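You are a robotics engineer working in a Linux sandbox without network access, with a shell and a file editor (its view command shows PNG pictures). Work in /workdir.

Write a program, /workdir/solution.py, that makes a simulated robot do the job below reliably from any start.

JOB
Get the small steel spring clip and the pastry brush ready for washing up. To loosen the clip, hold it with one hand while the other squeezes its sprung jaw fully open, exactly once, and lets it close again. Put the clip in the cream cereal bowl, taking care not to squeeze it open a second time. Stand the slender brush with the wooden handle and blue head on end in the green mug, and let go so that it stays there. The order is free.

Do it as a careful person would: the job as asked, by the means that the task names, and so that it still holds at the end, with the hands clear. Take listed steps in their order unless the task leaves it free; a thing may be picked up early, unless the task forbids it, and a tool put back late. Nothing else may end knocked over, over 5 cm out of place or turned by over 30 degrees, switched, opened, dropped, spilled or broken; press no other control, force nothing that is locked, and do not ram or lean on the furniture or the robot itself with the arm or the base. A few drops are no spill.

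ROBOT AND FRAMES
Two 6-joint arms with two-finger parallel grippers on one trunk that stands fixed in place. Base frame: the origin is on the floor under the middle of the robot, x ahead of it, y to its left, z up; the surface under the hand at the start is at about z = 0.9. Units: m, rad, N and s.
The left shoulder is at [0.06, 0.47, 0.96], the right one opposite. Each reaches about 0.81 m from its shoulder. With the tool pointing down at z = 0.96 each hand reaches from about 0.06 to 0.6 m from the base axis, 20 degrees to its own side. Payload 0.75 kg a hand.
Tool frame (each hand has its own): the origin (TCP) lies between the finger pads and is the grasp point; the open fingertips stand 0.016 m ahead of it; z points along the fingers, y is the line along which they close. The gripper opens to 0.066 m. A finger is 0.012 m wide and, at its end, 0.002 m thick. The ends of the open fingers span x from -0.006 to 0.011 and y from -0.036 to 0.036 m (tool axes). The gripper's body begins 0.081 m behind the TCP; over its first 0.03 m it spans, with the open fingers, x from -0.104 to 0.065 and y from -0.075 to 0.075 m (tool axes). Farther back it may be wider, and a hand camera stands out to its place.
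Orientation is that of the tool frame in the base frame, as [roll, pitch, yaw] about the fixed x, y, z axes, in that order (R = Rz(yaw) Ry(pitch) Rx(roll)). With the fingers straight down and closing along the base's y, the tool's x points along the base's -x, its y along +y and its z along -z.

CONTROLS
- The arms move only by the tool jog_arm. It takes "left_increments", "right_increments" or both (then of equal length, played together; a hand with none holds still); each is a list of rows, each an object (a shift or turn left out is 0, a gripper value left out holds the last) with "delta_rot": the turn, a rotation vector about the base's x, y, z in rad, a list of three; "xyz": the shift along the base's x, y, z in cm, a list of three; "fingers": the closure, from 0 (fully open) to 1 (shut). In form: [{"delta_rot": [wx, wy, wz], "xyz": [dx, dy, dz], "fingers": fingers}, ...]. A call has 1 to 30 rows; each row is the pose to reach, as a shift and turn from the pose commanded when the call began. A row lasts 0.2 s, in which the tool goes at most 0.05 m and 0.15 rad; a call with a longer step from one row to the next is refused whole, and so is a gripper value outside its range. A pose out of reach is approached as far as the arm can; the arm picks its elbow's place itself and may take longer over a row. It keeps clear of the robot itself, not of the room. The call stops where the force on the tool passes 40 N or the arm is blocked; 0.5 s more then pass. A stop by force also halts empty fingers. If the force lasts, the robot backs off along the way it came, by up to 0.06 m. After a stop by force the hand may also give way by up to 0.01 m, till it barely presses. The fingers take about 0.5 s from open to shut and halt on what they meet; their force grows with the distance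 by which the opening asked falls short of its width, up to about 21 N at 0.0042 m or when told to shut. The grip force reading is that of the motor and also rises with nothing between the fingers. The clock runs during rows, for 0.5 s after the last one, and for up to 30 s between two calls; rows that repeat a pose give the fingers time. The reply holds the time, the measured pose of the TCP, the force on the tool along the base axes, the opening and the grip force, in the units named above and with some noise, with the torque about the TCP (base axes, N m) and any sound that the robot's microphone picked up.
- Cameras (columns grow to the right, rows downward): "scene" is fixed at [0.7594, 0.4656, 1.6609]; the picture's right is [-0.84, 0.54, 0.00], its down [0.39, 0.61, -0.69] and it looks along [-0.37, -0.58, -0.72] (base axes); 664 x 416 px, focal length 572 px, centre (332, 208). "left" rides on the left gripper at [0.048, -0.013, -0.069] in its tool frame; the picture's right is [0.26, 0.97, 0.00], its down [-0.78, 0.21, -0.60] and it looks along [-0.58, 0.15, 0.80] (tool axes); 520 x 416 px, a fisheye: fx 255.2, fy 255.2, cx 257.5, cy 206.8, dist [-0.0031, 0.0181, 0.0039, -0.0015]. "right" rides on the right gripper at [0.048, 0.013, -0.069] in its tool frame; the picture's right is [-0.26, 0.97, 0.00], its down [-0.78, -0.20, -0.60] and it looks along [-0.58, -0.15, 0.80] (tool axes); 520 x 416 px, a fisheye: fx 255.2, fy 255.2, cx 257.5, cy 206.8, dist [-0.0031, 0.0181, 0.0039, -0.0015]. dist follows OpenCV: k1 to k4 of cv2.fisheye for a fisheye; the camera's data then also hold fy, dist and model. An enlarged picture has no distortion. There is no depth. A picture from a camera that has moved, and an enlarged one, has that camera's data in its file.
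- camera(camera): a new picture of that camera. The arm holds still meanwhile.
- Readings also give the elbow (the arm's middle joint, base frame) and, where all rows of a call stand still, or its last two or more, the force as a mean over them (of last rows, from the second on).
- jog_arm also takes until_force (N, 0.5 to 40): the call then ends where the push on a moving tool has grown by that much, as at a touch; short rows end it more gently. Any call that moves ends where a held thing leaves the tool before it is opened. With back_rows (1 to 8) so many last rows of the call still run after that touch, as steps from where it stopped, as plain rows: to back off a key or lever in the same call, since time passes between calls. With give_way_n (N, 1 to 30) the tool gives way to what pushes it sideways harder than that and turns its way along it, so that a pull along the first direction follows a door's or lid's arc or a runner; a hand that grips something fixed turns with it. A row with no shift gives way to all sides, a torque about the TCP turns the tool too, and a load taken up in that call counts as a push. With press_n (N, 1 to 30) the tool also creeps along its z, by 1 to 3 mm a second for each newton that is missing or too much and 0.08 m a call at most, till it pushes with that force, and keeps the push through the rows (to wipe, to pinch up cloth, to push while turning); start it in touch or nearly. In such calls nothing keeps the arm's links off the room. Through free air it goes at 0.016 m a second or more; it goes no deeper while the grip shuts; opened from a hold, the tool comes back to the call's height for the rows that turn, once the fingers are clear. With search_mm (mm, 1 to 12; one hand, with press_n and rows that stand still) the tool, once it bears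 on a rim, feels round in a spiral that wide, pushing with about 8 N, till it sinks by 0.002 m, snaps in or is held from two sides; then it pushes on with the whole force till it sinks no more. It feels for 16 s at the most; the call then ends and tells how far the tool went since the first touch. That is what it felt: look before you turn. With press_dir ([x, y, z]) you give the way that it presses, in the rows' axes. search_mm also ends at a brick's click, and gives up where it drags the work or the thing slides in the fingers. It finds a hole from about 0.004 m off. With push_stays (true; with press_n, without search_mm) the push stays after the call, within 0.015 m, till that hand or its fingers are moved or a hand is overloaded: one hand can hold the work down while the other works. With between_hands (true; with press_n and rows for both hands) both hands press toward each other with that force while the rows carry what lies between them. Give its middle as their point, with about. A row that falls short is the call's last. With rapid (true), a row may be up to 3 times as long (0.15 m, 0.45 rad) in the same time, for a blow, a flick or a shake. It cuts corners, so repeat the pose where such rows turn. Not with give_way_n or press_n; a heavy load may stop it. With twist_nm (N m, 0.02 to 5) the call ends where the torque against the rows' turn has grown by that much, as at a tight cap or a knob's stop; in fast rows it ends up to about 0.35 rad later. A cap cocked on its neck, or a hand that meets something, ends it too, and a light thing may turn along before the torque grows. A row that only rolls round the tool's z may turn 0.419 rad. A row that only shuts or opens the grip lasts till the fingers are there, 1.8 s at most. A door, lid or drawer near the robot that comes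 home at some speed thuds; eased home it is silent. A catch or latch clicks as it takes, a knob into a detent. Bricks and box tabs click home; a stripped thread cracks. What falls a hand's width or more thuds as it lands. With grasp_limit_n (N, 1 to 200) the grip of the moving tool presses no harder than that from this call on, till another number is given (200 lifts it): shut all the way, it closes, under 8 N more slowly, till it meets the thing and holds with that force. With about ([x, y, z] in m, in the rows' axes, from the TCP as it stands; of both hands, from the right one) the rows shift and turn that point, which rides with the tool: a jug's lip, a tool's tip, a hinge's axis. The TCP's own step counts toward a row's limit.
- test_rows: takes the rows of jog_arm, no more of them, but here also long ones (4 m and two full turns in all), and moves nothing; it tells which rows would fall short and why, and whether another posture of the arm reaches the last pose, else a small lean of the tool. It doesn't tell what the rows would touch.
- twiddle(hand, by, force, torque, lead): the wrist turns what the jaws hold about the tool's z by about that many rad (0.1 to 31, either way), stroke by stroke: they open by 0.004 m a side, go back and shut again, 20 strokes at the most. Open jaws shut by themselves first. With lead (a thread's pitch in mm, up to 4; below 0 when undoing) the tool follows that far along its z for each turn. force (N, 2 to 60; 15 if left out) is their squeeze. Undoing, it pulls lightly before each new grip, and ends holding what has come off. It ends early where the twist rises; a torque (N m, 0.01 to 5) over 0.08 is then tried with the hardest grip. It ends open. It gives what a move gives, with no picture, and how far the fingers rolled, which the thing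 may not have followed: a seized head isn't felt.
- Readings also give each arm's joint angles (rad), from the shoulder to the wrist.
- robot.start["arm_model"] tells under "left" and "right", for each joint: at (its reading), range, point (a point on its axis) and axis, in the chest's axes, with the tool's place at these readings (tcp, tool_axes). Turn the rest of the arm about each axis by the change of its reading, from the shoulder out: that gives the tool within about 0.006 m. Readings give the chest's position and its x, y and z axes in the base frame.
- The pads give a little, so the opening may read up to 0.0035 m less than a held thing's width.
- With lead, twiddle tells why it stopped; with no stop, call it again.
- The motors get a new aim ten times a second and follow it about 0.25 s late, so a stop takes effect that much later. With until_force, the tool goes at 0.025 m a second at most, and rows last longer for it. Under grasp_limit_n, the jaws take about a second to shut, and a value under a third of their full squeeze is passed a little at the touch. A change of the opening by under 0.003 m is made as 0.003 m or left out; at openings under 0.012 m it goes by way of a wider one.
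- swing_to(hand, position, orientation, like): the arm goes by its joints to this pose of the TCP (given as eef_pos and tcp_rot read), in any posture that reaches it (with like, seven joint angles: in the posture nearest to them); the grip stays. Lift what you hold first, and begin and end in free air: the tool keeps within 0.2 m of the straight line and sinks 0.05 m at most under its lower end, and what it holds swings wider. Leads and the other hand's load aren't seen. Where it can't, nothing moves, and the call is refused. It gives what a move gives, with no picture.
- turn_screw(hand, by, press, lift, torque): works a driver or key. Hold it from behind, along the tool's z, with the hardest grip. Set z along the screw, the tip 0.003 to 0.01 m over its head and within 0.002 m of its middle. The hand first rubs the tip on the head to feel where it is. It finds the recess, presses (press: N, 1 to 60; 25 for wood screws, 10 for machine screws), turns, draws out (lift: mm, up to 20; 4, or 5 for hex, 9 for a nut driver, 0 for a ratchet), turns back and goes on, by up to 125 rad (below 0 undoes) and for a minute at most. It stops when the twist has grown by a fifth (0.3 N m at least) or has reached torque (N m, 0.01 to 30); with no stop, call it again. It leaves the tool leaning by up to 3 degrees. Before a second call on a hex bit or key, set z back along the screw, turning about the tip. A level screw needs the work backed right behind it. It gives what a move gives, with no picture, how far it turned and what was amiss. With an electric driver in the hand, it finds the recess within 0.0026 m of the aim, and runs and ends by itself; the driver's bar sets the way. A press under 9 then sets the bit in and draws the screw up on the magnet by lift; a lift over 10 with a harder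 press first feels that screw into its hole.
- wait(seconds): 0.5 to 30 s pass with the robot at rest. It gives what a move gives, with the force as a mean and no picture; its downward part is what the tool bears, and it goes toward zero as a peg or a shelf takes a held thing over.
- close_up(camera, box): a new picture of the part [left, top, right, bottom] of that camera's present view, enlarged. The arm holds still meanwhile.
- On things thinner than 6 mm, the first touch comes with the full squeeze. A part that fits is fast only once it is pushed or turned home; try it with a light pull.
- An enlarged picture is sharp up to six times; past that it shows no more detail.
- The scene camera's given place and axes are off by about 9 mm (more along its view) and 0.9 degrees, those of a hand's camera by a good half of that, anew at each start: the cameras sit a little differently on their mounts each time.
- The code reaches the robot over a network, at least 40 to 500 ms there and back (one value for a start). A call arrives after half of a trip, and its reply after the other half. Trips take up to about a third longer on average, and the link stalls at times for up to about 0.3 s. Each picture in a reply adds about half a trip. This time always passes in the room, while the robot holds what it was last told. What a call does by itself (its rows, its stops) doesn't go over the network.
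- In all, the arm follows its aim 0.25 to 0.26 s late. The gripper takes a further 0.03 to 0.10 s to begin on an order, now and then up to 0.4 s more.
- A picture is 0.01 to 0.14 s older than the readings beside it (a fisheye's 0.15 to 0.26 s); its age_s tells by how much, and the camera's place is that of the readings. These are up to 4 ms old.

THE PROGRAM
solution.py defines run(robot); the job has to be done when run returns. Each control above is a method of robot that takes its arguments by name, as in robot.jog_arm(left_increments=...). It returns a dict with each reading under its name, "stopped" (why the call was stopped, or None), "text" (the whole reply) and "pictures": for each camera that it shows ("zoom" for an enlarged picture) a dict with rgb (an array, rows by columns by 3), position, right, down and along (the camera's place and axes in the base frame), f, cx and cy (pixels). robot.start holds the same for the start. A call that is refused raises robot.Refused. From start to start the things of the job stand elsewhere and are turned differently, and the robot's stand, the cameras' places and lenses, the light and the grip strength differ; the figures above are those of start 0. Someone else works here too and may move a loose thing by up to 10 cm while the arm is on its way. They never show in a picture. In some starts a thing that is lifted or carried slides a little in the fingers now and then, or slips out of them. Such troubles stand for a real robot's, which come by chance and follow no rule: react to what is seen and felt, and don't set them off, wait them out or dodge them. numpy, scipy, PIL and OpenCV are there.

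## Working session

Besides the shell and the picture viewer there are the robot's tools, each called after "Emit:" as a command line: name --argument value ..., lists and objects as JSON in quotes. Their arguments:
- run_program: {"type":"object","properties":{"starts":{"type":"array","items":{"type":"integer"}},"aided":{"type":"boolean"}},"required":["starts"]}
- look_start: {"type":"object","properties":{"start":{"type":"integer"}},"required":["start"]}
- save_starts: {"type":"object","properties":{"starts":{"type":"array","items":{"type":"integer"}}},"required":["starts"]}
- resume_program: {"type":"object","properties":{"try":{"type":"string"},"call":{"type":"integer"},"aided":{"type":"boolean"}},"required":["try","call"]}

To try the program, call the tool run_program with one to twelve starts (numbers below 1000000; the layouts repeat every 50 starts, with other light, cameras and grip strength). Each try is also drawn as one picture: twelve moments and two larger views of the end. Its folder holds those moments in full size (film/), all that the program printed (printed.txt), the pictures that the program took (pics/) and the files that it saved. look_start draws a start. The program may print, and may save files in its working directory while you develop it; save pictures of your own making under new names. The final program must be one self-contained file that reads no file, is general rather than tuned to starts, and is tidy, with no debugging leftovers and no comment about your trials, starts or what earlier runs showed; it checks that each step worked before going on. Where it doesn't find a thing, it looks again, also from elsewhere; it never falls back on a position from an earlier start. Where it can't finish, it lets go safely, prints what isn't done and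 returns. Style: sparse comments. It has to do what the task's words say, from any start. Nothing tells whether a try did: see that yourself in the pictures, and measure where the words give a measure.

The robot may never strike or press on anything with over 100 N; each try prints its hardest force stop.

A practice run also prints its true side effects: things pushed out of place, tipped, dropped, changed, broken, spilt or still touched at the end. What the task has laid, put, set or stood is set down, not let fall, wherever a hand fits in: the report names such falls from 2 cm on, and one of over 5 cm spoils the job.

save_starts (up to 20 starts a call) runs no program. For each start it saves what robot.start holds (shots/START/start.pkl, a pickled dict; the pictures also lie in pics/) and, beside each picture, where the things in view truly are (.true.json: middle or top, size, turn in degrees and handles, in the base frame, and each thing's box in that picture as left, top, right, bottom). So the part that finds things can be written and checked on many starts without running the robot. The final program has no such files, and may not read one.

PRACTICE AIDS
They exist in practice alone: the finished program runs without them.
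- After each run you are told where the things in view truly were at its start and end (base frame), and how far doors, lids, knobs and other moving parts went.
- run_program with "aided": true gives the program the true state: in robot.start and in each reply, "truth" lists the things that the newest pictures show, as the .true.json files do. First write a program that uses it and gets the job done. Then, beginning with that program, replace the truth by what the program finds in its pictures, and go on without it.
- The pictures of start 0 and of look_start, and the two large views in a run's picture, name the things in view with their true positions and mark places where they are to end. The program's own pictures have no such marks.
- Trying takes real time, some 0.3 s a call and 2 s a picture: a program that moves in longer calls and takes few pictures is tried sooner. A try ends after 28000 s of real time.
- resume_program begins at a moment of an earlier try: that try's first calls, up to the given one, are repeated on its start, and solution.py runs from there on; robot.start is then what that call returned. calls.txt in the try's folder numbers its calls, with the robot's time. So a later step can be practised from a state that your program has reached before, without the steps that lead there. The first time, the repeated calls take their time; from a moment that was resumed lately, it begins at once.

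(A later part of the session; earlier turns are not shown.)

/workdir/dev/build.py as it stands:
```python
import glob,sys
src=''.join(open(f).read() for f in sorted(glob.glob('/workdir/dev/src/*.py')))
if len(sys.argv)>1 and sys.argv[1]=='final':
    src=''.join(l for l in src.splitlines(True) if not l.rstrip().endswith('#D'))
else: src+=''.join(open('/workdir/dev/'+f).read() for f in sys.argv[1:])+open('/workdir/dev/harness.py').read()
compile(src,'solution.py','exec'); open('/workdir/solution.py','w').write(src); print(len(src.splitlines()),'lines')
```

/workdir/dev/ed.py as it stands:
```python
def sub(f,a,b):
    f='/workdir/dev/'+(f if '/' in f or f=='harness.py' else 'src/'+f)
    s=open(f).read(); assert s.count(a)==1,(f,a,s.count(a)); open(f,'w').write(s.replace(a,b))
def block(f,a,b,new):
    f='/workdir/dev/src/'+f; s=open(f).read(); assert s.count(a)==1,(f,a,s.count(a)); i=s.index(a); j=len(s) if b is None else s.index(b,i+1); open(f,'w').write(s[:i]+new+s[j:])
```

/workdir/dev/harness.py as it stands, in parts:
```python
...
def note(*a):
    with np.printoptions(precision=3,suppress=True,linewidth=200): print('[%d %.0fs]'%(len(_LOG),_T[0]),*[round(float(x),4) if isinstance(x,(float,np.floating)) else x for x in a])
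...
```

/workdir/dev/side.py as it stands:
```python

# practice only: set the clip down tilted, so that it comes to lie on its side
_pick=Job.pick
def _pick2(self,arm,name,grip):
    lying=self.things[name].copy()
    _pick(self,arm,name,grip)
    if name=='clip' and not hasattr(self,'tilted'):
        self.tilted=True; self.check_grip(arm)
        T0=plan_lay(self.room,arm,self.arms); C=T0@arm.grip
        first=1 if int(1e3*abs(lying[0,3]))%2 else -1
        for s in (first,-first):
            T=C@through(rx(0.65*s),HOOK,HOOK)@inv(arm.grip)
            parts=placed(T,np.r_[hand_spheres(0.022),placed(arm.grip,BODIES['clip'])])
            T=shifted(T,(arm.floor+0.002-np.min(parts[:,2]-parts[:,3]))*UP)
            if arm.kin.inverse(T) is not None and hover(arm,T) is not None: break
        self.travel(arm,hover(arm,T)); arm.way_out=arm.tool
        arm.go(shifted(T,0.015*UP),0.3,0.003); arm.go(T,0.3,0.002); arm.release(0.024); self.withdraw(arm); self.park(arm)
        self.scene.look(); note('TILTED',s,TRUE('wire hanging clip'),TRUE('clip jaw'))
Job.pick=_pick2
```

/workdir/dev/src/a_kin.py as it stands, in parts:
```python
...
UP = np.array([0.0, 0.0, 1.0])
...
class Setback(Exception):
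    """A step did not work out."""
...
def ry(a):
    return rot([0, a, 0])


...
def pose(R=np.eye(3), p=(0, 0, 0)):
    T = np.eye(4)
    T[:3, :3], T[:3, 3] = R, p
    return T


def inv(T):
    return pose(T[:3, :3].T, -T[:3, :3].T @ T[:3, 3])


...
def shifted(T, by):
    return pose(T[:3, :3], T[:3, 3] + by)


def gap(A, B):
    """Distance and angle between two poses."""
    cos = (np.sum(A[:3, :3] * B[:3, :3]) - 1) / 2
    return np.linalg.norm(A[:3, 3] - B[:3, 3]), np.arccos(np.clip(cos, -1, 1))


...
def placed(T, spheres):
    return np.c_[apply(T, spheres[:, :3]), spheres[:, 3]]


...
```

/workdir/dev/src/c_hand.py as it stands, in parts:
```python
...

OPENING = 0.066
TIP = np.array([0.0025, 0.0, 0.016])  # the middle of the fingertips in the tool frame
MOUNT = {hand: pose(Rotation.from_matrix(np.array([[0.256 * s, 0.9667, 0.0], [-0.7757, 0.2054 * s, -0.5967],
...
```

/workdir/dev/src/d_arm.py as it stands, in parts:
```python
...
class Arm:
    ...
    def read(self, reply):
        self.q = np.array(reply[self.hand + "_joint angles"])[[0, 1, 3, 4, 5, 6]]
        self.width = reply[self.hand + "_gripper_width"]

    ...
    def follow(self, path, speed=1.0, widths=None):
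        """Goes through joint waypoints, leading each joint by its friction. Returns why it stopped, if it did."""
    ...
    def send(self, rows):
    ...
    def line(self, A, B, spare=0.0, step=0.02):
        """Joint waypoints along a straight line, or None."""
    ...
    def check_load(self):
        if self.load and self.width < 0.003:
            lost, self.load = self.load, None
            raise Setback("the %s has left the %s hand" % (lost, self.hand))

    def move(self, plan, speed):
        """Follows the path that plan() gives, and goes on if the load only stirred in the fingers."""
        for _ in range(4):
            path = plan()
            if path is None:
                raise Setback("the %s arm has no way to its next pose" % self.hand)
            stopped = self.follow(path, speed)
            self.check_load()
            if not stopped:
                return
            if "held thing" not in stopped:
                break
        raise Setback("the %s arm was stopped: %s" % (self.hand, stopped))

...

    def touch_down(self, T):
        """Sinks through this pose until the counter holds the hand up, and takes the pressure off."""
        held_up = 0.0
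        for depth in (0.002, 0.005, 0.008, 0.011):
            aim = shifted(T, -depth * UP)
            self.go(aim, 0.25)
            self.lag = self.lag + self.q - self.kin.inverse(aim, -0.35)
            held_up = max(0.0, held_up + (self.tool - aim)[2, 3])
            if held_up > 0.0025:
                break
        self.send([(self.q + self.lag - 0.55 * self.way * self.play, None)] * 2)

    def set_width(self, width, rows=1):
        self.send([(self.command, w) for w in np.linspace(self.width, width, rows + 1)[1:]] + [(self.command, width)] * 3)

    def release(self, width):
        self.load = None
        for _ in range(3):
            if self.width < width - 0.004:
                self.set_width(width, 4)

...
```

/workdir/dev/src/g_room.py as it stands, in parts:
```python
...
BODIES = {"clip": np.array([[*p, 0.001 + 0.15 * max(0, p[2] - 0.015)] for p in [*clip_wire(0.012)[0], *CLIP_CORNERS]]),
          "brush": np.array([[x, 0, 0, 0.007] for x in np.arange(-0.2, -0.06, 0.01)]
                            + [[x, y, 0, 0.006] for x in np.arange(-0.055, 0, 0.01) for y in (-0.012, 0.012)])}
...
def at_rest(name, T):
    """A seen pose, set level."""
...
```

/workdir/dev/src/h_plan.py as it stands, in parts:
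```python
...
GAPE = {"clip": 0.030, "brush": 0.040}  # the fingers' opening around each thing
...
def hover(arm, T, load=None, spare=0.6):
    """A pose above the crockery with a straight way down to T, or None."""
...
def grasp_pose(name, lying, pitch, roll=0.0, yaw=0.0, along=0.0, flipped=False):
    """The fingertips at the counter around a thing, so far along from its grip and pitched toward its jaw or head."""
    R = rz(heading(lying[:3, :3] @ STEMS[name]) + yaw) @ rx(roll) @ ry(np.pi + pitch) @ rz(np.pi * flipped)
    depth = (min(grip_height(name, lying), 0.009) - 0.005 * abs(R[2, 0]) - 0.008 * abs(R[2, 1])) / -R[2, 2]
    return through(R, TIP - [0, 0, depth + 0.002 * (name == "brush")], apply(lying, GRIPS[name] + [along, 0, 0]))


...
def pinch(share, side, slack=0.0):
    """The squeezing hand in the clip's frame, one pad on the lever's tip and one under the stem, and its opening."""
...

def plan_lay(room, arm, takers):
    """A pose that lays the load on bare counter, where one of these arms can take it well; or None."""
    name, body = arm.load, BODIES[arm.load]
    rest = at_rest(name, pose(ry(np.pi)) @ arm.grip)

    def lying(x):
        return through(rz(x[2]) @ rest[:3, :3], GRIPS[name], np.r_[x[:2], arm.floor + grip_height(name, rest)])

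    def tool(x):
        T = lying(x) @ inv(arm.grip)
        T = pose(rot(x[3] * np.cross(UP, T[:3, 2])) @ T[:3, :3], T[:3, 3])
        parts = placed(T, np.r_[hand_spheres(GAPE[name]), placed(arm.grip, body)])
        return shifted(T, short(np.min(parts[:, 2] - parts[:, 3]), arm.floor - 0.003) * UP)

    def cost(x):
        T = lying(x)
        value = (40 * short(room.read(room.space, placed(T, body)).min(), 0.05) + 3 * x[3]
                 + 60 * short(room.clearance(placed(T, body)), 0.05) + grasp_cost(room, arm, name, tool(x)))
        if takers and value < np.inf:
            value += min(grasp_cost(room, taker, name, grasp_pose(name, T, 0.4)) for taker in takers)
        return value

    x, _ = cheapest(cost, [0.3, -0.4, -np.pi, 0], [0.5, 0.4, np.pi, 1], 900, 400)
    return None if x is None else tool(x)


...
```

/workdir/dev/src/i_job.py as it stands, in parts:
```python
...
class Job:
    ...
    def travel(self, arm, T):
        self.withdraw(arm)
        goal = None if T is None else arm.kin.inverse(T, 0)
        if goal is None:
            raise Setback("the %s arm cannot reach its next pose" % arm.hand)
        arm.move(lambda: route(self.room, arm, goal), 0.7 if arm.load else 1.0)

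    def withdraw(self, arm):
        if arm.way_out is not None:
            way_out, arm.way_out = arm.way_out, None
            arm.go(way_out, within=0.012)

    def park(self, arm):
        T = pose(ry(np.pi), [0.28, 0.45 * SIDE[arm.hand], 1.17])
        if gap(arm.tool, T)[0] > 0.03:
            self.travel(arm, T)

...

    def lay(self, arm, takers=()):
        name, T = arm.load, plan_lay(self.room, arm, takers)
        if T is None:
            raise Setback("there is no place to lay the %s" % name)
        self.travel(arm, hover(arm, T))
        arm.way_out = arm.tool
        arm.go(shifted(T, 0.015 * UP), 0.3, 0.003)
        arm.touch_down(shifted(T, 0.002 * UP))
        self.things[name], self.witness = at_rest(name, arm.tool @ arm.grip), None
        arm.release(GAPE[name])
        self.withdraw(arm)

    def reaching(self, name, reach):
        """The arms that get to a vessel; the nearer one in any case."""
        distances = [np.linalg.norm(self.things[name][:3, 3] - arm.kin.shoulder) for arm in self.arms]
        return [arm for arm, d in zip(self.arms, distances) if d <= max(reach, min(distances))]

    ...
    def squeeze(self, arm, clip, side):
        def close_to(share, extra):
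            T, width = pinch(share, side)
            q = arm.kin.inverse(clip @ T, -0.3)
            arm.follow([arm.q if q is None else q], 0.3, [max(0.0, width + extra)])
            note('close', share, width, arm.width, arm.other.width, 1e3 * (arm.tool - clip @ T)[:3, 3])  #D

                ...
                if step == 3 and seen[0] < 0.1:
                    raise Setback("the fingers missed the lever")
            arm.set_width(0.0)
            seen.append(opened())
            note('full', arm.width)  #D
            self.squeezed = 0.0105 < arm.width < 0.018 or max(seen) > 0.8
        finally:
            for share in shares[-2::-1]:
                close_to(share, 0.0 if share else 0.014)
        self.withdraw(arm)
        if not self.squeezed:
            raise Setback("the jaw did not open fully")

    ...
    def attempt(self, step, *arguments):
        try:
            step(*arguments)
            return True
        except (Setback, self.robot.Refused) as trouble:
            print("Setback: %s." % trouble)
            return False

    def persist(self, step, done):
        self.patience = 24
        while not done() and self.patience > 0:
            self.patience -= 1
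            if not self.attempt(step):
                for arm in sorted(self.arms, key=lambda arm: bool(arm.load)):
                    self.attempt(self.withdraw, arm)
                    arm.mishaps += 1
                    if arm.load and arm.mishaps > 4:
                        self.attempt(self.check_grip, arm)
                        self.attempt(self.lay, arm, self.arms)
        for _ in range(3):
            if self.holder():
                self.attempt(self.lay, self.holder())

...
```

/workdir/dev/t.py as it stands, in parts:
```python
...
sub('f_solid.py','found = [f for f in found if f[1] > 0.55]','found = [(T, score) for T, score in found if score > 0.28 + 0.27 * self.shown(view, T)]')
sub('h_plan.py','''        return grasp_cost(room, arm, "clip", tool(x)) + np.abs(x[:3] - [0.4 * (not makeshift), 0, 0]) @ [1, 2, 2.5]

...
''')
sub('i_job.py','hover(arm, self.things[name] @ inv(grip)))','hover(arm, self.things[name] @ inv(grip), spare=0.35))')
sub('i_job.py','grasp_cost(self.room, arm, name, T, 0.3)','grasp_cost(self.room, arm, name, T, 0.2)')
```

View /workdir/dev/v.png

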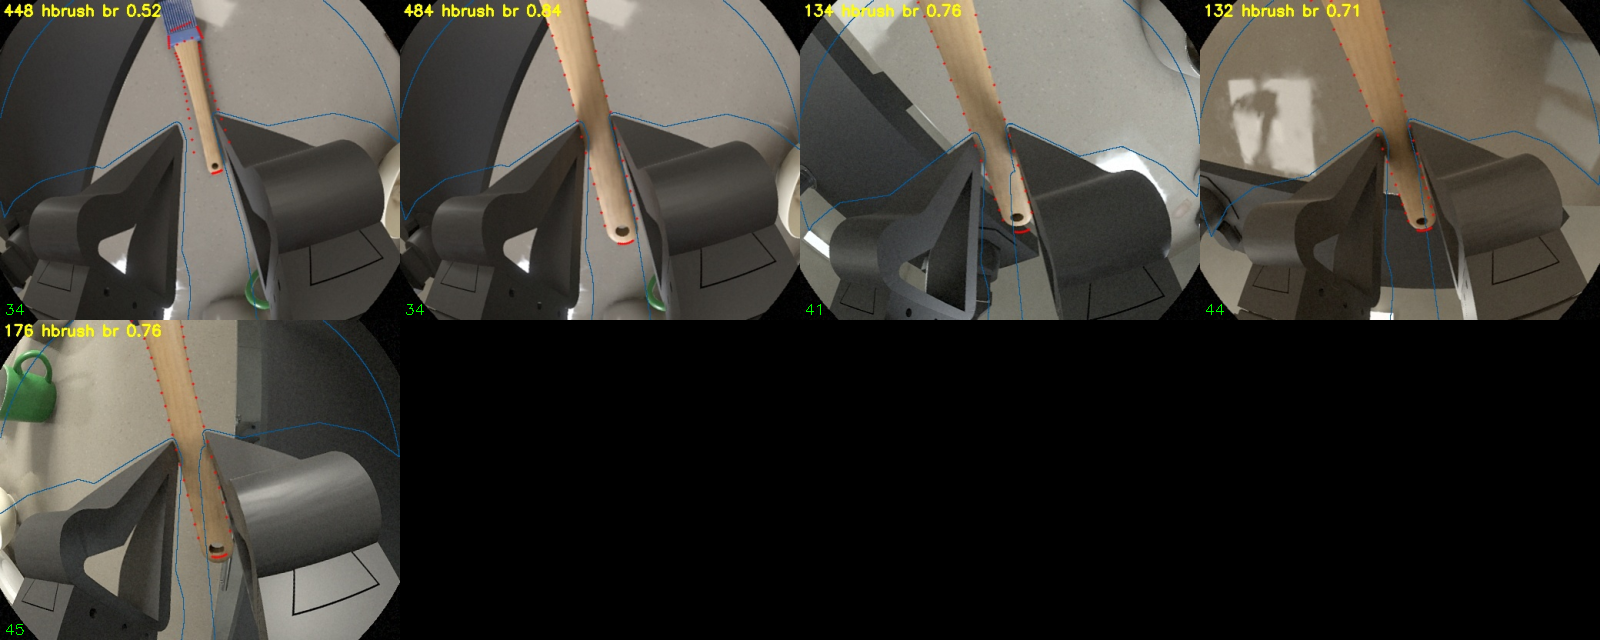

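```bash
cd /workdir/dev; rm -rf src_bak4; cp -r src src_bak4; cat > /tmp/e1.py <<'E'
from ed import *
block('d_arm.py','    def move(self, plan, speed):','    def touch_down','''    def move(self, plan, speed, insist=False):
        """Follows the path that plan() gives. Goes on after a stop if told to, or if the load only stirred."""
        for _ in range(5):
            path = plan()
            if path is None:
                raise Setback("the %s arm has no way to its next pose" % self.hand)
            stopped = self.follow(path, speed)
            self.check_load()
            if not stopped:
                return
            if not insist and "held thing" not in stopped:
                break
            speed *= 0.7
        raise Setback("the %s arm was stopped: %s" % (self.hand, stopped))

    def go(self, T, speed=0.4, within=1.0, trims=3, insist=False):
        """Moves along a straight line and trims what is left."""
        for _ in range(1 + trims):
            self.move(lambda: self.line(self.tool, T, -0.3), speed, insist)
            if gap(self.tool, T)[0] < within:
                break
        note('go', self.hand, 1e3 * (self.tool - T)[:3, 3])  #D
        if gap(self.tool, T)[0] > 0.02:
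            raise Setback("the %s hand did not get where it was sent" % self.hand)

    def withdraw(self):
        """Returns to free air, also if the friction of a stretched arm sets off a stop."""
        if self.way_out is not None:
            way_out, self.way_out = self.way_out, None
            self.go(way_out, within=0.012, insist=True)

''')
block('d_arm.py','    def set_width(self','    def release','''    def set_width(self, width, rows=1):
        for _ in range(3):
            widths = [*np.linspace(self.width, width, rows + 1)[1:], width, width, width]
            if "force" not in (self.send([(self.command, w) for w in widths]) or ""):
                break

''')
block('i_job.py','    def withdraw(self, arm):','    def park','')
s=open('src/i_job.py').read().replace('self.withdraw(arm)','arm.withdraw()').replace('self.attempt(self.withdraw, arm)','self.attempt(arm.withdraw)'); open('src/i_job.py','w').write(s)
block('i_job.py','    def lay(self, arm','    def reaching','''    def lower(self, arm, T, height):
        if T is None:
            raise Setback("there is no free place on the counter")
        self.park(arm.other)
        self.travel(arm, hover(arm, T))
        arm.way_out = arm.tool
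        arm.go(shifted(T, height * UP), 0.3, 0.003)

    def lay(self, arm, takers=()):
        name, T = arm.load, plan_lay(self.room, arm, arm.load, arm.grip, takers)
        self.lower(arm, T, 0.015)
        arm.touch_down(shifted(T, 0.002 * UP))
        self.things[name], self.witness = at_rest(name, arm.tool @ arm.grip), None
        arm.release(GAPE[name])
        arm.withdraw()

    def empty(self, arm):
        """Opens shut fingers just above the counter, since a wire may still be caught between them."""
        grip = inv(grasp_pose("clip", np.eye(4), 0.0))
        self.lower(arm, plan_lay(self.room, arm, "clip", grip, self.arms), 0.03)
        arm.release(GAPE["clip"])
        arm.withdraw()

''')
sub('i_job.py','''                        self.attempt(self.lay, arm, self.arms)
''','''                        self.attempt(self.lay, arm, self.arms)
                    if not arm.load and arm.width < SHUT:
                        self.attempt(self.empty, arm)
''')
sub('d_arm.py','self.width < 0.003:','self.width < SHUT:')
sub('c_hand.py','OPENING = 0.066\n','OPENING, SHUT = 0.066, 0.003\n')
sub('h_plan.py','def plan_lay(room, arm, takers):','def plan_lay(room, arm, name, grip, takers):')
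sub('h_plan.py','''"""A pose that lays the load on bare counter, where one of these arms can take it well; or None."""
    name, body = arm.load, BODIES[arm.load]
    rest = at_rest(name, pose(ry(np.pi)) @ arm.grip)
''','''"""A pose that lays a held thing on bare counter, where one of these arms can take it well; or None."""
    body, rest = BODIES[name], at_rest(name, pose(ry(np.pi)) @ grip)
''')
sub('h_plan.py','T = lying(x) @ inv(arm.grip)','T = lying(x) @ inv(grip)')
sub('h_plan.py','placed(arm.grip, body)])','placed(grip, body)])')
s=open('side.py').read().replace('plan_lay(self.room,arm,self.arms)','plan_lay(self.room,arm,name,arm.grip,self.arms)').replace('self.withdraw(arm)','arm.withdraw()'); open('side.py','w').write(s)
E
PYTHONPATH=. python /tmp/e1.py; python build.py; cat src/b_view.py src/e_clip.py src/f_solid.py; grep -h STOPPED ../runs/01*/notes.txt | sed 's/^[^S]*//; s/row [0-9]*//' | sort | uniq -c
```

```text
1918 lines

# ---------------------------------------------------------------- pictures

def sample(image, uv, border=cv2.BORDER_CONSTANT):
    """Bilinear values of an image at an array of pixel positions."""
    flat = np.asarray(uv, np.float32).reshape(-1, 2)
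    count = len(flat)
    flat = np.pad(flat, ((0, -count % 512), (0, 0))).reshape(-1, 512, 2)
    values = cv2.remap(image, flat, None, cv2.INTER_LINEAR, borderMode=border)
    return values.reshape((-1,) + image.shape[2:])[:count].reshape(uv.shape[:-1] + image.shape[2:])


class View:
    """A picture and its camera; a hand's view also knows the tool's pose."""

    def __init__(self, picture):
        self.rgb = np.ascontiguousarray(picture["rgb"], np.uint8)
        self.height, self.width = self.rgb.shape[:2]
        axes = np.c_[picture["right"], picture["down"], picture["along"]]
        self.camera = pose(Rotation.from_matrix(axes).as_matrix(), picture["position"])
        self.f = float(picture["f"])
        self.centre = np.array([picture["cx"], picture["cy"]], float) - 0.5
        self.dist = picture["dist"] if picture.get("model") == "fisheye" else None
        self.tool = None
        self.free = np.ones(self.rgb.shape[:2], np.float32)
        if self.dist is not None:
            rows, cols = np.indices(self.free.shape)
            self.free[np.hypot(cols - self.centre[0], rows - self.centre[1]) > 1.03 * self.f] = 0
        self._slopes = self._tints = None

    def _bent(self, angle):
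        return angle * (1 + np.polyval(np.r_[self.dist[::-1], 0], angle ** 2))

    def project(self, points, camera=None):
        camera = self.camera if camera is None else camera
        d = (np.asarray(points) - camera[:3, 3]) @ camera[:3, :3]
        if self.dist is None:
            return self.centre + self.f * d[..., :2] / np.maximum(d[..., 2:], 1e-3)
        r = np.linalg.norm(d[..., :2], axis=-1, keepdims=True) + 1e-12
        return self.centre + self.f * d[..., :2] / r * self._bent(np.minimum(np.arctan2(r, d[..., 2:]), 1.6))

    def rays(self, uv):
        d = (np.asarray(uv, float) - self.centre) / self.f
        if self.dist is None:
            return unit(np.concatenate([d, np.ones_like(d[..., :1])], -1)) @ self.camera[:3, :3].T
        r = np.linalg.norm(d, axis=-1, keepdims=True) + 1e-12
        angles = np.linspace(0, 1.5, 300)
        angle = np.interp(r, self._bent(angles), angles)
        return np.concatenate([d / r * np.sin(angle), np.cos(angle)], -1) @ self.camera[:3, :3].T

    def on_plane(self, uv, z):
        rays = self.rays(uv)
        return self.camera[:3, 3] + rays * (z - self.camera[2, 3]) / np.minimum(rays[..., 2:], -0.05)

    def grounded(self, T):
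        """A pose seen from afar, moved along the line of sight onto the counter."""
        ray = T[:3, 3] - self.camera[:3, 3]
        return shifted(T, ray * (TABLE - T[2, 3]) / ray[2])

    def scale(self, point):
        """Pixels per metre at a point."""
        d = np.asarray(point) - self.camera[:3, 3]
        depth = np.linalg.norm(d, axis=-1) if self.dist is not None else d @ self.camera[:3, 2]
        return self.f / np.maximum(depth, 0.01)

    def sees(self, points):
        return sample(self.free, self.project(points)) > 0.99

    def slopes(self):
        """The brightness gradient, in units of what stands out from the grain."""
        if self._slopes is None:
            grey = np.sqrt(cv2.cvtColor(self.rgb.astype(np.float32), cv2.COLOR_RGB2GRAY) + 12)
            grey = cv2.GaussianBlur(grey, (0, 0), 0.6)
            g = np.dstack([cv2.Scharr(grey, cv2.CV_32F, 1, 0), cv2.Scharr(grey, cv2.CV_32F, 0, 1)]) / 32
            self._slopes = g / np.float32(0.09 + 2.0 * np.median(np.abs(g)))
        return self._slopes

    def tints(self):
        """How cream, green, blue and wooden each pixel is; differences hardly depend on the colour cast."""
        if self._tints is None:
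            logs = np.log(cv2.GaussianBlur(self.rgb.astype(np.float32), (0, 0), 0.7) + 10)
            mix = np.float32([[0.6, 0.8, -0.5], [-1.2, 1.5, -0.3], [-0.7, 0, 0.7], [1.2, -0.2, -1.0]])
            self._tints = logs @ mix.T / np.float32(0.2)
        return self._tints


def settle(view, T, match, pivot, reaches, freedom):
    """Pulls a model onto the picture; freedom is the covariance of its turn about the pivot and its shift."""
    stiffness, moved = np.linalg.inv(freedom), np.zeros(6)
    for reach in reaches:
        hinge = apply(T, pivot)
        reach = max(2.0, reach * view.scale(hinge))
        points, n, s, response = match(T, reach)
        best = np.argmax(response * (1 - 0.35 * (s / reach) ** 2), 1)
        offset, strength, uv = s[best], response[np.arange(len(best)), best].clip(0, 1), view.project(points)
        G = np.stack([((view.project(points + 1e-4 * e) - uv) * n).sum(1) / 1e-4 for e in np.eye(3)], 1)
        J, x = np.c_[np.cross(points - hinge, G), G], np.zeros(6)
        for k in range(6):
            w = strength ** 2 / (1 + ((offset - J @ x) / max(0.8, reach * 0.7 ** k)) ** 2) / max(1.0, 0.3 * reach) ** 2
            x = np.linalg.solve(J.T @ (J * w[:, None]) + stiffness, J.T @ (w * offset) - stiffness @ moved)
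        moved += x
        T = pose(rot(x[:3]), hinge + x[3:] - rot(x[:3]) @ hinge) @ T
    return T


def leeway(turn, shift):
    return np.diag(np.r_[np.ones(3) * turn, np.ones(3) * shift]) ** 2


def lattice(view, place, shift, step, depths):
    """Places around one, spaced finely across the line of sight."""
    ray = unit(place - view.camera[:3, 3])
    a, across = unit(np.cross(ray, view.camera[:3, 0])), np.arange(-shift, shift + 1e-6, step)
    return place + np.stack(np.meshgrid(across, across, depths), -1).reshape(-1, 3) @ [a, np.cross(ray, a), ray]


def peaks(chart, cells, least):
    """The places on the counter where a chart is highest within so many cells, the highest first."""
    highest = (chart == ndimage.maximum_filter(chart, cells)) & (chart > least)
    return GRID[highest][np.argsort(-chart[highest])]


def frame(view, points, margin, camera=None):
    """A box of a camera's picture around points."""
    padded = np.reshape(points, (-1, 1, 3)) + margin * np.r_[np.eye(3), -np.eye(3)]
    uv = view.project(padded.reshape(-1, 3), camera)
    size = np.array([view.width, view.height])
    low, high = np.clip(uv.min(0), 0, size), np.clip(uv.max(0), 0, size)
    half = np.clip((high - low) / 2, 45, 190)
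    half = np.maximum(half, 0.6 * half.max())
    middle = np.clip((low + high) / 2, half, size - half)
    return [int(v) for v in np.r_[middle - half, middle + half]]

# ---------------------------------------------------------- seeing the clip
# The clip's frame, as it rests lever up: origin under the coil, x toward the hook, z up.

WIRE = 0.00078
COIL = np.array([0.0, 0.0, 0.0089])
HOOK = np.array([0.0585, 0.0, 0.0085])
JAW_TRAVEL = np.radians(44)
CLIP_BODY = np.array([[-2, 5.7, 4.4], [-20, 5.8, 0.7], [-19.7, -5.6, 0.7], [7.6, -4.2, 6.1], [61.4, -5.6, 13.7],
                      [63.6, -5.6, 12.4], [64.1, -5.6, 9], [63.2, -5.5, 6.5], [54.5, -5.3, 2.5], [50.6, -4.1, 1.2],
                      [48.4, -0.3, 0.4], [50.3, 3.6, 1.1], [54.3, 5.1, 2.5], [63.2, 5.5, 6.6], [64, 5.6, 9.5],
                      [63.4, 5.6, 12.6], [61.4, 5.6, 14], [4.3, -1.3, 5.6]]) / 1000
CLIP_LEVER = np.array([[-21.5, 5.9, 3.9], [-21.3, -5.6, 3.3], [9.4, 4.4, 40.8], [11.3, -1, 41.9],
                       [9.6, -7.6, 38.6], [-4.4, 4.1, 12.5]]) / 1000
CLIP_CORNERS = np.r_[CLIP_BODY, CLIP_LEVER]
RESTS = [np.eye(3), rx(1.511), rx(-1.611), ry(-0.864) @ rx(2.94)]  # lever up, on either side, and on the lever
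COIL_TURNS = 0.004 * np.array([[np.cos(16 * t), t, np.sin(16 * t)] for t in np.linspace(-1, 1, 150)])


def clip_wire(step, opened=0.0):
    """Points along the wire, their directions and their part: 0 jaw, 1 stem, 2 hook, 3 lever."""
    points, tangents, parts = [], [], []
    for line in (CLIP_BODY, (CLIP_LEVER - COIL) @ ry(opened).T + COIL):
        for a, b in zip(line, line[1:]):
            count = max(1, round(np.linalg.norm(b - a) / step))
            for t in (np.arange(count) + 0.5) / count:
                points.append(a + t * (b - a))
                tangents.append(unit(b - a))
                parts.append(np.digitize(points[-1][0], [0.0, 0.047]) if line is CLIP_BODY else 3)
    return np.array(points), np.array(tangents), np.array(parts)


def wire_response(view, points, tangents, reach):
    """How much the picture looks like a wire, at offsets across each model point."""
    uv, scale = view.project(points), view.scale(points.mean(0))
    nearness = view.scale(points)[:, None] / scale
    t = view.project(points + 0.001 * tangents) - uv
    usable = view.sees(points) & (np.linalg.norm(t / nearness, axis=1) > 0.0003 * scale)
    t = unit(t)
    n = np.c_[-t[:, 1], t[:, 0]]
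    half = round(2 * (WIRE * scale + 0.8))
    s = 0.5 * np.arange(-int(2 * reach) - 3 * half, int(2 * reach) + 3 * half + 1)
    at = (uv[:, None] + (n * nearness)[:, None] * s[None, :, None]).astype(np.float32)
    along = (max(1.5, 0.0008 * scale) * t[:, None]).astype(np.float32)
    g = sum(cv2.remap(view.slopes(), at + k * along, None, cv2.INTER_LINEAR) for k in (-1, 0, 1)) / 3
    g = (g[..., 0] * n[:, :1] + g[..., 1] * n[:, 1:]).astype(np.float32)
    busy = np.tanh(cv2.dilate(np.abs(g), np.ones((1, 3))))
    inner = cv2.blur(busy, (2 * half + 1, 1))
    outer = (cv2.blur(busy, (4 * half + 1, 1)) * (4 * half + 1) - inner * (2 * half + 1)) / (2 * half)
    window = np.ones((1, 2 * half + 1))
    two_sided = np.tanh(1.5 * np.minimum(cv2.dilate(g, window), cv2.dilate(-g, window)).clip(0))
    response = cv2.GaussianBlur((inner - 0.6 * outer) * two_sided, (5, 1), 1.0)[:, 3 * half:-3 * half]
    return n / nearness, s[3 * half:-3 * half], response * usable[:, None], usable


def coil_match(view, T):
    """How much busier the picture is on the coil than around it."""
    inside, beside = (apply(T, COIL + k * COIL_TURNS) for k in (1.0, 2.0))
    if view.sees(inside).mean() < 0.7:
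        return np.nan
    inside, beside = (np.tanh(0.7 * np.linalg.norm(sample(view.slopes(), view.project(p)), axis=1))
                      for p in (inside, beside))
    return inside.mean() - np.quantile(beside, 0.3)


def clip_score(view, T, wire):
    """The match of the whole clip; its worst part in view counts extra."""
    points, tangents, parts = wire
    *_, response, usable = wire_response(view, apply(T, points), tangents @ T[:3, :3].T, 1.0)
    if usable.mean() < 0.25:
        return 0.0
    values, coil = response.max(1), coil_match(view, T)
    each = [values[usable & (parts == k)].mean() for k in range(4) if np.sum(usable & (parts == k)) > 7]
    score = 0.5 * values[usable].mean() + 0.4 * np.nanmin(each + [coil + 0.15]) + 0.1 * np.nan_to_num(coil, nan=min(each))
    return score * min(1.0, 0.4 + view.sees(apply(T, points)).mean())


def fit_clip(view, T, wire, freedom):
    def match(T, reach):
        points = apply(T, wire[0])
        return (points,) + wire_response(view, points, wire[1] @ T[:3, :3].T, reach)[:3]

    T = settle(view, T, match, HOOK, (0.003, 0.002, 0.002, 0.0015, 0.001), freedom)
    return T, clip_score(view, T, wire)


def stroke(direction, half):
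    kernel = np.zeros((2 * half + 1, 2 * half + 1), np.uint8)
    ends = np.round(half + half * np.array([direction, -direction])).astype(int).tolist()
    return cv2.line(kernel, ends[0], ends[1], 1)


def line_maps(view, scale):
    """Thin lines in eight directions, spread by the search's tolerance."""
    maps = []
    for angle in np.arange(8) * np.pi / 8:
        t = np.array([np.cos(angle), np.sin(angle)], np.float32)
        n = np.array([-t[1], t[0]])
        along = stroke(t, max(3, int(0.0015 * scale))).astype(np.float32)
        g = cv2.filter2D(view.slopes() @ n, -1, along / along.sum())
        across = stroke(n, round(WIRE * scale + 1.1))
        maps.append(np.tanh(1.3 * np.minimum(cv2.dilate(g, across), cv2.dilate(-g, across)).clip(0)) * view.free)
    maps = np.array(maps)
    r = max(1, round(0.0014 * scale))
    disc = cv2.getStructuringElement(cv2.MORPH_ELLIPSE, (2 * r + 1, 2 * r + 1))
    spread = [cv2.GaussianBlur(cv2.dilate(m, disc), (0, 0), 0.6 * r) for m in (maps - 0.6 * np.roll(maps, 4, 0)).clip(0)]
    spread = np.array([m - 0.7 * cv2.blur(m, (14 * r + 1, 14 * r + 1)) for m in spread])
    return np.pad(spread[:, 1:-1, 1:-1], ((0, 0), (1, 1), (1, 1))), cv2.GaussianBlur(maps.mean(0), (0, 0), 0.002 * scale)


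def search_clip(view, turns, places, keep, turn=0.05):
    """The best match among these orientations with the coil at these places: pose, score."""
    places = places[view.sees(places)]
    if not len(places):
        return None, 0.0
    scale = float(np.median(view.scale(places)))
    maps, busy = line_maps(view, scale)
    wide = 2 * int(0.008 * scale) + 1
    busy = busy * (busy > 0.6 * cv2.dilate(busy, np.ones((wide, wide))))
    places = places[np.argsort(-sample(busy, view.project(places)))[:1500]]
    points, tangents, _ = clip_wire(0.006)
    axes = view.camera[:3, :3]
    origins = ((places - view.camera[:3, 3]) @ axes).astype(np.float32)
    scores = []
    for R in turns:
        local, d = ((points - COIL) @ R.T @ axes).astype(np.float32), (tangents @ R.T @ axes).astype(np.float32)
        z = np.maximum(origins[:, None, 2] + local[:, 2], 0.01)
        x, y = (origins[:, None, 0] + local[:, 0]) / z, (origins[:, None, 1] + local[:, 1]) / z
        way = np.rint(np.arctan2(d[:, 1] - y * d[:, 2], d[:, 0] - x * d[:, 2]) * (8 / np.pi)).astype(int) & 7
        col = np.clip(view.f * x + float(view.centre[0] + 0.5), 0, view.width - 1).astype(int)
        row = np.clip(view.f * y + float(view.centre[1] + 0.5), 0, view.height - 1).astype(int)
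        scores.append(maps[way, row, col].mean(1))
    scores, wire, found = np.array(scores), clip_wire(0.0015), []
    for _ in range(keep):
        i, j = np.unravel_index(np.argmax(scores), scores.shape)
        alike = np.einsum("nij,ij->n", turns, turns[i]) > 1 + 2 * np.cos(0.2)
        scores[np.ix_(alike, np.linalg.norm(places - places[j], axis=1) < 0.005)] = -1
        found.append(fit_clip(view, through(turns[i], COIL, places[j]), wire, leeway(turn, 0.02)))
    return polish_clip(view, best_of(found)[0], wire, turn)


def polish_clip(view, T, wire, turn):
    """Refits from other distances and pitches, which one picture tells apart least."""
    if T is None:
        return None, 0.0
    ray = apply(T, HOOK) - view.camera[:3, 3]
    starts = [shifted(T @ through(ry(pitch), HOOK, HOOK), further * ray)
              for pitch in (-0.12, -0.06, 0, 0.06, 0.12) for further in (-0.04, 0, 0.04)]
    return best_of(fit_clip(view, start, wire, leeway(turn, 0.02)) for start in starts)


def tangles(view):
    """Places on the counter with lines of many directions in plain surroundings, the clearest first."""
    g = view.slopes() / np.sqrt(1 + np.sum(view.slopes() ** 2, 2, keepdims=True))
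    xx, yy, xy = (cv2.GaussianBlur(g[..., i] * g[..., j], (0, 0), 2.0) for i, j in ((0, 0), (1, 1), (0, 1)))
    uv = view.project(GRID + 0.01 * UP)
    free = sample(cv2.erode(view.free, np.ones((7, 7))), uv)
    spots = (cv2.GaussianBlur(sample(xx + yy - np.hypot(xx - yy, 2 * xy), uv) * free, (0, 0), 2)
             - 0.8 * cv2.GaussianBlur(sample(xx + yy, uv) * free, (0, 0), 12))
    within = (np.abs(GRID[..., 0] - 0.46) < 0.28) & (np.abs(GRID[..., 1]) < 0.6)
    return peaks(spots * within, 21, 0.0)


def find_clip(view, floor=TABLE):
    """The clip at rest, anywhere in an enlarged picture: pose, score."""
    step = max(2, int(0.0016 * view.scale(view.on_plane([view.width / 2, view.height / 2], floor))))
    uv = np.mgrid[0:view.width:step, 0:view.height:step].reshape(2, -1).T
    places = np.concatenate([view.on_plane(uv, floor + height) for height in (0.003, 0.017)])
    turns = np.array([rz(a) @ rest for rest in RESTS + [ry(0.17)] for a in np.radians(np.arange(0, 360, 4))])
    return search_clip(view, turns, places, 10)


def track_clip(view, T, shift, swing, axis, turn=0.05):
    """The clip near an expected pose, shifted or swung about an axis: pose, score."""
    coil = apply(T, COIL)
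    places = lattice(view, coil, shift, 0.0015, np.linspace(-shift, shift, 2 * int(shift / 0.006) + 1))
    turns = np.array([rot(k * axis) @ T[:3, :3] for k in np.linspace(-swing, swing, 2 * int(swing / 0.05) + 1)])
    return best_of([polish_clip(view, T, clip_wire(0.0015), turn), search_clip(view, turns, places, 4, turn)])


def track_held_clip(view, grip):
    """The clip between the pads, where it swings easily but hardly slides: its pose in the tool frame, score."""
    def fit(T, turn, slide):
        start = through(rot(turn) @ T[:3, :3], pinched, apply(T, pinched) + slide)
        T, score = fit_clip(view, start, wire, leeway([0.015, 0.05, 0.02], [0.001, 0.0003, 0.001]))
        return T, score - 4 * np.linalg.norm(apply(T - grip, pinched)) - 0.15 * gap(T, grip)[1]

    wire, pinched = clip_wire(0.0015), apply(inv(grip), TIP / 2)
    found = [fit(grip, [0, swing, yaw], 0) for swing in np.linspace(-0.45, 0.45, 13) for yaw in np.linspace(-0.14, 0.14, 5)]
    for _ in range(60):
        found.append(fit(best_of(found)[0], *RANDOM.normal(0, [[0.03, 0.05, 0.02], [0.002, 0.0005, 0.003]])))
    return best_of(found)


def track_jaw(view, T):
    """The clip between the squeezing fingers: its pose, the share of its travel that the jaw has gone, score."""
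    found = []
    for share in np.linspace(0, 1, 7):
        wire = clip_wire(0.0015, share * JAW_TRAVEL)
        for pitch in (-0.16, -0.08, 0, 0.08, 0.16):
            fitted, score = fit_clip(view, T @ through(ry(pitch), HOOK, HOOK), wire, leeway(0.012, 0.02))
            found.append((fitted, share, score))
    return max(found, key=lambda f: f[2])


# ------------------------------------------- seeing the bowl, the mug and the brush
# A vessel's frame stands under its middle. The brush's lies at the bristles' end, x pointing out, y across.

CREAM, GREEN, BLUE, WOOD = range(4)
BOWL = np.array([[33, 0], [33, 5], [46, 12], [57, 23], [66, 36], [72, 51], [75, 66.5]]) / 1000  # radius, height
MUG = np.array([[34, 0], [37.5, 3], [38.1, 8], [39.2, 94]]) / 1000
BRUSH = np.array([[-197, 8.8, 3.7], [-160, 8.2, 3.7], [-120, 8.3, 3.7], [-90, 9.8, 3.7], [-61, 12.9, 3.7],
                  [-60, 17.3, 5.5], [0, 17.8, 4.5]]) / 1000  # place, half width, half thickness


def silhouette(profile, eye, count):
    """Evenly spread points of a convex vessel's outline, and their outward normals."""
    cloud = np.concatenate([ring(r, z, np.arange(72) * np.pi / 36) for r, z in profile])
    along = unit(cloud.mean(0) - eye)
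    across = unit(np.cross(along, [1.0, 0.01, 0.0]))
    flat = (cloud - eye) @ np.c_[across, np.cross(along, across)] / ((cloud - eye) @ along)[:, None]
    hull = cv2.convexHull(np.float32(1000 * flat), returnPoints=False)[:, 0]
    hull = np.r_[hull, hull[0]]
    run = np.r_[0, np.cumsum(np.linalg.norm(np.diff(flat[hull], axis=0), axis=1))]
    at = np.arange(count) * run[-1] / count
    points = np.stack([np.interp(at, run, c) for c in cloud[hull].T], 1)
    out = unit(np.cross(np.roll(points, 1, 0) - np.roll(points, -1, 0), points - eye))
    return points, out * np.sign(np.sum(out * (points - cloud.mean(0))))


def bowl_outline(eye):
    return silhouette(BOWL, eye, 72) + (np.full(72, CREAM),)


def mug_outline(eye):
    points, out = silhouette(MUG, eye, 64)
    side = points[:, 2] < MUG[-1, 1] - 0.003
    lip = ring(0.0375, 0.095, heading(eye) + np.linspace(-1.25, 1.25, 22))
    inward = unit(np.cross(np.cross(UP, lip), lip - eye))
    return np.r_[points[side], lip], np.r_[out[side], inward], np.full(side.sum() + len(lip), GREEN)


def brush_outline(eye):
    x = np.tile(np.r_[np.arange(-0.192, -0.064, 0.008), np.arange(-0.054, -0.006, 0.007)], 2)
    axis = x[:, None] * [1.0, 0, 0]
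    out = unit(np.cross([1.0, 0, 0], eye - axis)) * np.repeat([1, -1], len(x) // 2)[:, None]
    half = np.stack([0 * x] + [np.interp(x, BRUSH[:, 0], BRUSH[:, k]) for k in (1, 2)], 1)
    points = axis + np.tanh(6 * out) * (half - 0.0035).clip(0) + 0.0035 * out
    facing, t = np.sign(eye), np.linspace(-1, 1, 7)[:, None]
    edge_on = abs(eye[1]) > 3 * abs(eye[2])
    row = t * [0, 0, 0.0035] + facing * [0, 0.017, 0] if edge_on else t * [0, 0.012, 0] + facing * [0, 0, 0.004]
    cap = ring(1.0, 0.0, np.pi + np.linspace(-0.9, 0.9, 9) * abs(unit(eye)[2]))
    points = np.r_[points, [-0.0015, 0, 0] - facing[0] * row, [-0.0595, 0, 0] + row[1:-1:2], [-0.1975, 0, 0] + 0.0085 * cap]
    out = np.r_[out, [[1.0, 0, 0]] * 7, [[-1.0, 0, 0]] * 3, cap]
    return points, out, np.where(points[:, 0] > -0.061, BLUE, WOOD)


def around(chart, radius):
    """For each cell of the counter, a chart's values on a circle about it."""
    shifts = np.rint(ring(radius / CELL, 0, np.arange(24) * np.pi / 12)[:, :2]).astype(int)
    return np.array([np.roll(chart, shift, (0, 1)) for shift in shifts])


class Solid:
    """A thing known by its outline, inside which a tint is stronger than outside."""

    def __init__(self, outline, tint, anchor, radii, bounds, sure):
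        self.outline, self.tint, self.anchor, self.radii = outline, tint, np.array(anchor), radii
        self.bounds, self.sure = bounds, sure

    def headings(self, view, place):
        """The orientations worth trying: for the brush, those that have wood behind the head."""
        if self.tint != BLUE:
            return [np.eye(3)]
        angles = np.radians(np.arange(0, 360, 3))
        along = place - np.linspace(0.04, 0.15, 12)[:, None, None] * ring(1, 0, angles)
        wood = sample(view.tints(), view.project(along), cv2.BORDER_REPLICATE)[..., WOOD].mean(0)
        return [rz(a) for a in angles[np.argsort(ndimage.uniform_filter1d(wood, 13, mode="wrap") - wood)[:10]]]

    def edges(self, view, T, reach):
        points, out, tints = self.outline(apply(inv(T), view.camera[:3, 3]))
        points, out = apply(T, points), out @ T[:3, :3].T
        uv, n = view.project(points), normals(view, points, unit(np.cross(out, points - view.camera[:3, 3])))
        s = np.arange(-int(2 * reach) - 4, int(2 * reach) + 5) / 2
        values = sample(view.tints(), uv[:, None] + n[:, None] * s[None, :, None], cv2.BORDER_REPLICATE)
        values = values[np.arange(len(uv)), :, tints]
        if WOOD in tints:  # the hanging hole looks more wooden than the handle
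            values[tints == WOOD] = values[tints == WOOD].clip(max=np.median(np.quantile(values[tints == WOOD], 0.8, 1)))
        step = sum(values[:, 4 - k:len(s) - 4 - k] - values[:, 4 + k:len(s) - 4 + k] for k in (2, 3, 4)) / 3
        return points, n, s[4:-4], step * view.sees(points)[:, None], tints

    def fit(self, view, T, tilt=0.03):
        """The pose pulled onto the picture, and the share of the outline that agrees."""
        T = settle(view, T, lambda T, reach: self.edges(view, T, reach)[:4], self.bounds.mean(0),
                   (0.008, 0.005, 0.003, 0.002, 0.0015), leeway([tilt, tilt, 0.15], 0.03))
        points, _, s, step, tints = self.edges(view, T, 5)
        close = np.abs(s[np.argmax(step, 1)]) <= 1.3 + 0.0004 * view.scale(points)
        agree, seen = np.tanh(2 * step.max(1).clip(0)) * close, view.sees(points)
        shares = [agree[tints == k].sum() / np.sum(0.3 + 0.7 * seen[tints == k])
                  for k in np.unique(tints) if seen[tints == k].mean() > 0.2] or [0.0]
        return T, 0.7 * min(shares) + 0.3 * max(shares)

    def search(self, view, turns, place, shift, deep, tilt=0.03, anchor=None):
        """The best match among these orientations with the anchor near a place."""
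        anchor = self.anchor if anchor is None else anchor
        places, best = lattice(view, place, shift, 0.005, [-deep, 0, deep]), (-9, None)
        for R in turns:
            points, out, tints = self.outline((view.camera[:3, 3] - place) @ R + anchor)
            uv = [view.project(places[:, None] + (points + d * out - anchor) @ R.T) for d in (-0.004, 0.005)]
            step = np.subtract(*[sample(view.tints(), u)[:, np.arange(len(tints)), tints] for u in uv])
            scores = (np.tanh(step) * sample(view.free, uv[0]) * sample(view.free, uv[1])).mean(1)
            if scores.max() > best[0]:
                best = scores.max(), through(R, anchor, places[np.argmax(scores)])
        return self.fit(view, best[1], tilt)

    def find(self, view):
        """The thing at rest on the counter, anywhere in the picture: pose, score."""
        uv, image, (inner, outer) = view.project(GRID + self.anchor[2] * UP), view.tints()[..., self.tint], self.radii
        free, tint = sample(view.free, uv), sample(image, uv) / (1 if self.tint == CREAM else 3)
        seen, cues = around(free, inner) * around(free, outer), [np.tanh(around(tint, inner) - around(tint, outer))]
        if self.tint == CREAM:  # on a glaring counter only the rim stands out
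            edge = np.tanh(sample(cv2.morphologyEx(image, cv2.MORPH_GRADIENT, np.ones((5, 5))), uv))
            cues.append(around(edge, BOWL[-1, 0]) - (around(edge, inner) + around(edge, outer)) / 2)
        places = np.concatenate([peaks(cv2.GaussianBlur((cue * seen).mean(0), (0, 0), 1.0), 9, 0.15)[:5] for cue in cues])
        found = [self.search(view, self.headings(view, place), place, 0.4 * outer, 0.025)
                 for place in places + self.anchor[2] * UP]
        return best_of((T, score) for T, score in found if abs(T[2, 3] - TABLE) < 0.07 and self.shown(view, T) > 0.5)

    def shown(self, view, T):
        return view.sees(apply(T, self.outline(apply(inv(T), view.camera[:3, 3]))[0])).mean()

    def locate(self, view, expected):
        """The thing where it is expected, else nearby if beyond doubt: pose (or None), score."""
        found, middle = [], self.bounds.mean(0)
        if expected is not None and self.shown(view, expected) > 0.2:
            turns = [rz(a) @ expected[:3, :3] for a in ((-0.1, -0.05, 0, 0.05, 0.1) if self.tint == BLUE else [0])]
            found = [self.fit(view, expected), self.search(view, turns, apply(expected, self.anchor), 0.025, 0.015)]
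            found = [(T, score) for T, score in found if score > 0.28 + 0.27 * self.shown(view, T)]
        if best_of(found)[1] < self.sure:
            T, score = self.find(view)
            jump = None if T is None or expected is None else np.linalg.norm(apply(T - expected, middle))
            if score > self.sure and (jump is None or jump < 0.17):
                return T, score
            if self.tint == CREAM and score > 0.58 and jump is not None and jump < 0.125:  # no like thing fits that close
                found.append((T, score))
        return best_of(found)


SOLIDS = {
    "bowl": Solid(bowl_outline, CREAM, [0, 0, 0.062], (0.064, 0.088), ring(0.075, 0.06, np.arange(8) * np.pi / 4), 0.72),
    "mug": Solid(mug_outline, GREEN, [0, 0, 0.025], (0.015, 0.075), box([-0.03, -0.03, 0], [0.03, 0.03, 0.095]), 0.7),
    "brush": Solid(brush_outline, BLUE, [-0.03, 0, 0], (0.01, 0.04), box([-0.206, -0.015, 0], [0, 0.015, 0]), 0.72)}


def track_held_brush(view, grip):
    """The brush between the pads, where it may have swung and slid: its pose in the tool frame, score."""
    def search(slide):
        T, score = SOLIDS["brush"].search(view, turns, apply(grip, pinched), 0, 0.003, 0.01, pinched + [slide, 0, 0])
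        return T, score - 10 * np.linalg.norm(apply(inv(T) @ grip, pinched)[1:])

    pinched = apply(inv(grip), TIP / 2) * [1, 0, 0]
    turns = [ry(swing) @ grip[:3, :3] @ rz(yaw) for swing in np.linspace(-1.2, 1.2, 61) for yaw in (-0.04, 0, 0.04)]
    return best_of(map(search, np.linspace(-0.048, 0.018, 12)))
      1 STOPPED stopped in  (left hand): the force on the tool passed its limit at 40 N (the readings are from after the stop); the commanded pose is now the measured one
      6 STOPPED stopped in  (left hand): the held thing left the tool; the commanded pose is now the measured one
      3 STOPPED stopped in  (right hand): the force on the tool passed its limit at 40 N (the readings are from after the stop); the commanded pose is now the measured one
     39 STOPPED stopped in  (right hand): the held thing left the tool; the commanded pose is now the measured one
```

```bash
cd /workdir/dev; cat > /tmp/e1.py <<'E'
from ed import *
sub('i_job.py','''                close_to(share, 0.0 if share else 0.014)
''','''                close_to(share, 0.0 if share else 0.014)
            arm.release(pinch(0, side)[1] + 0.014)
''')
E
PYTHONPATH=. python /tmp/e1.py; python build.py
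```

```text
1919 lines
```

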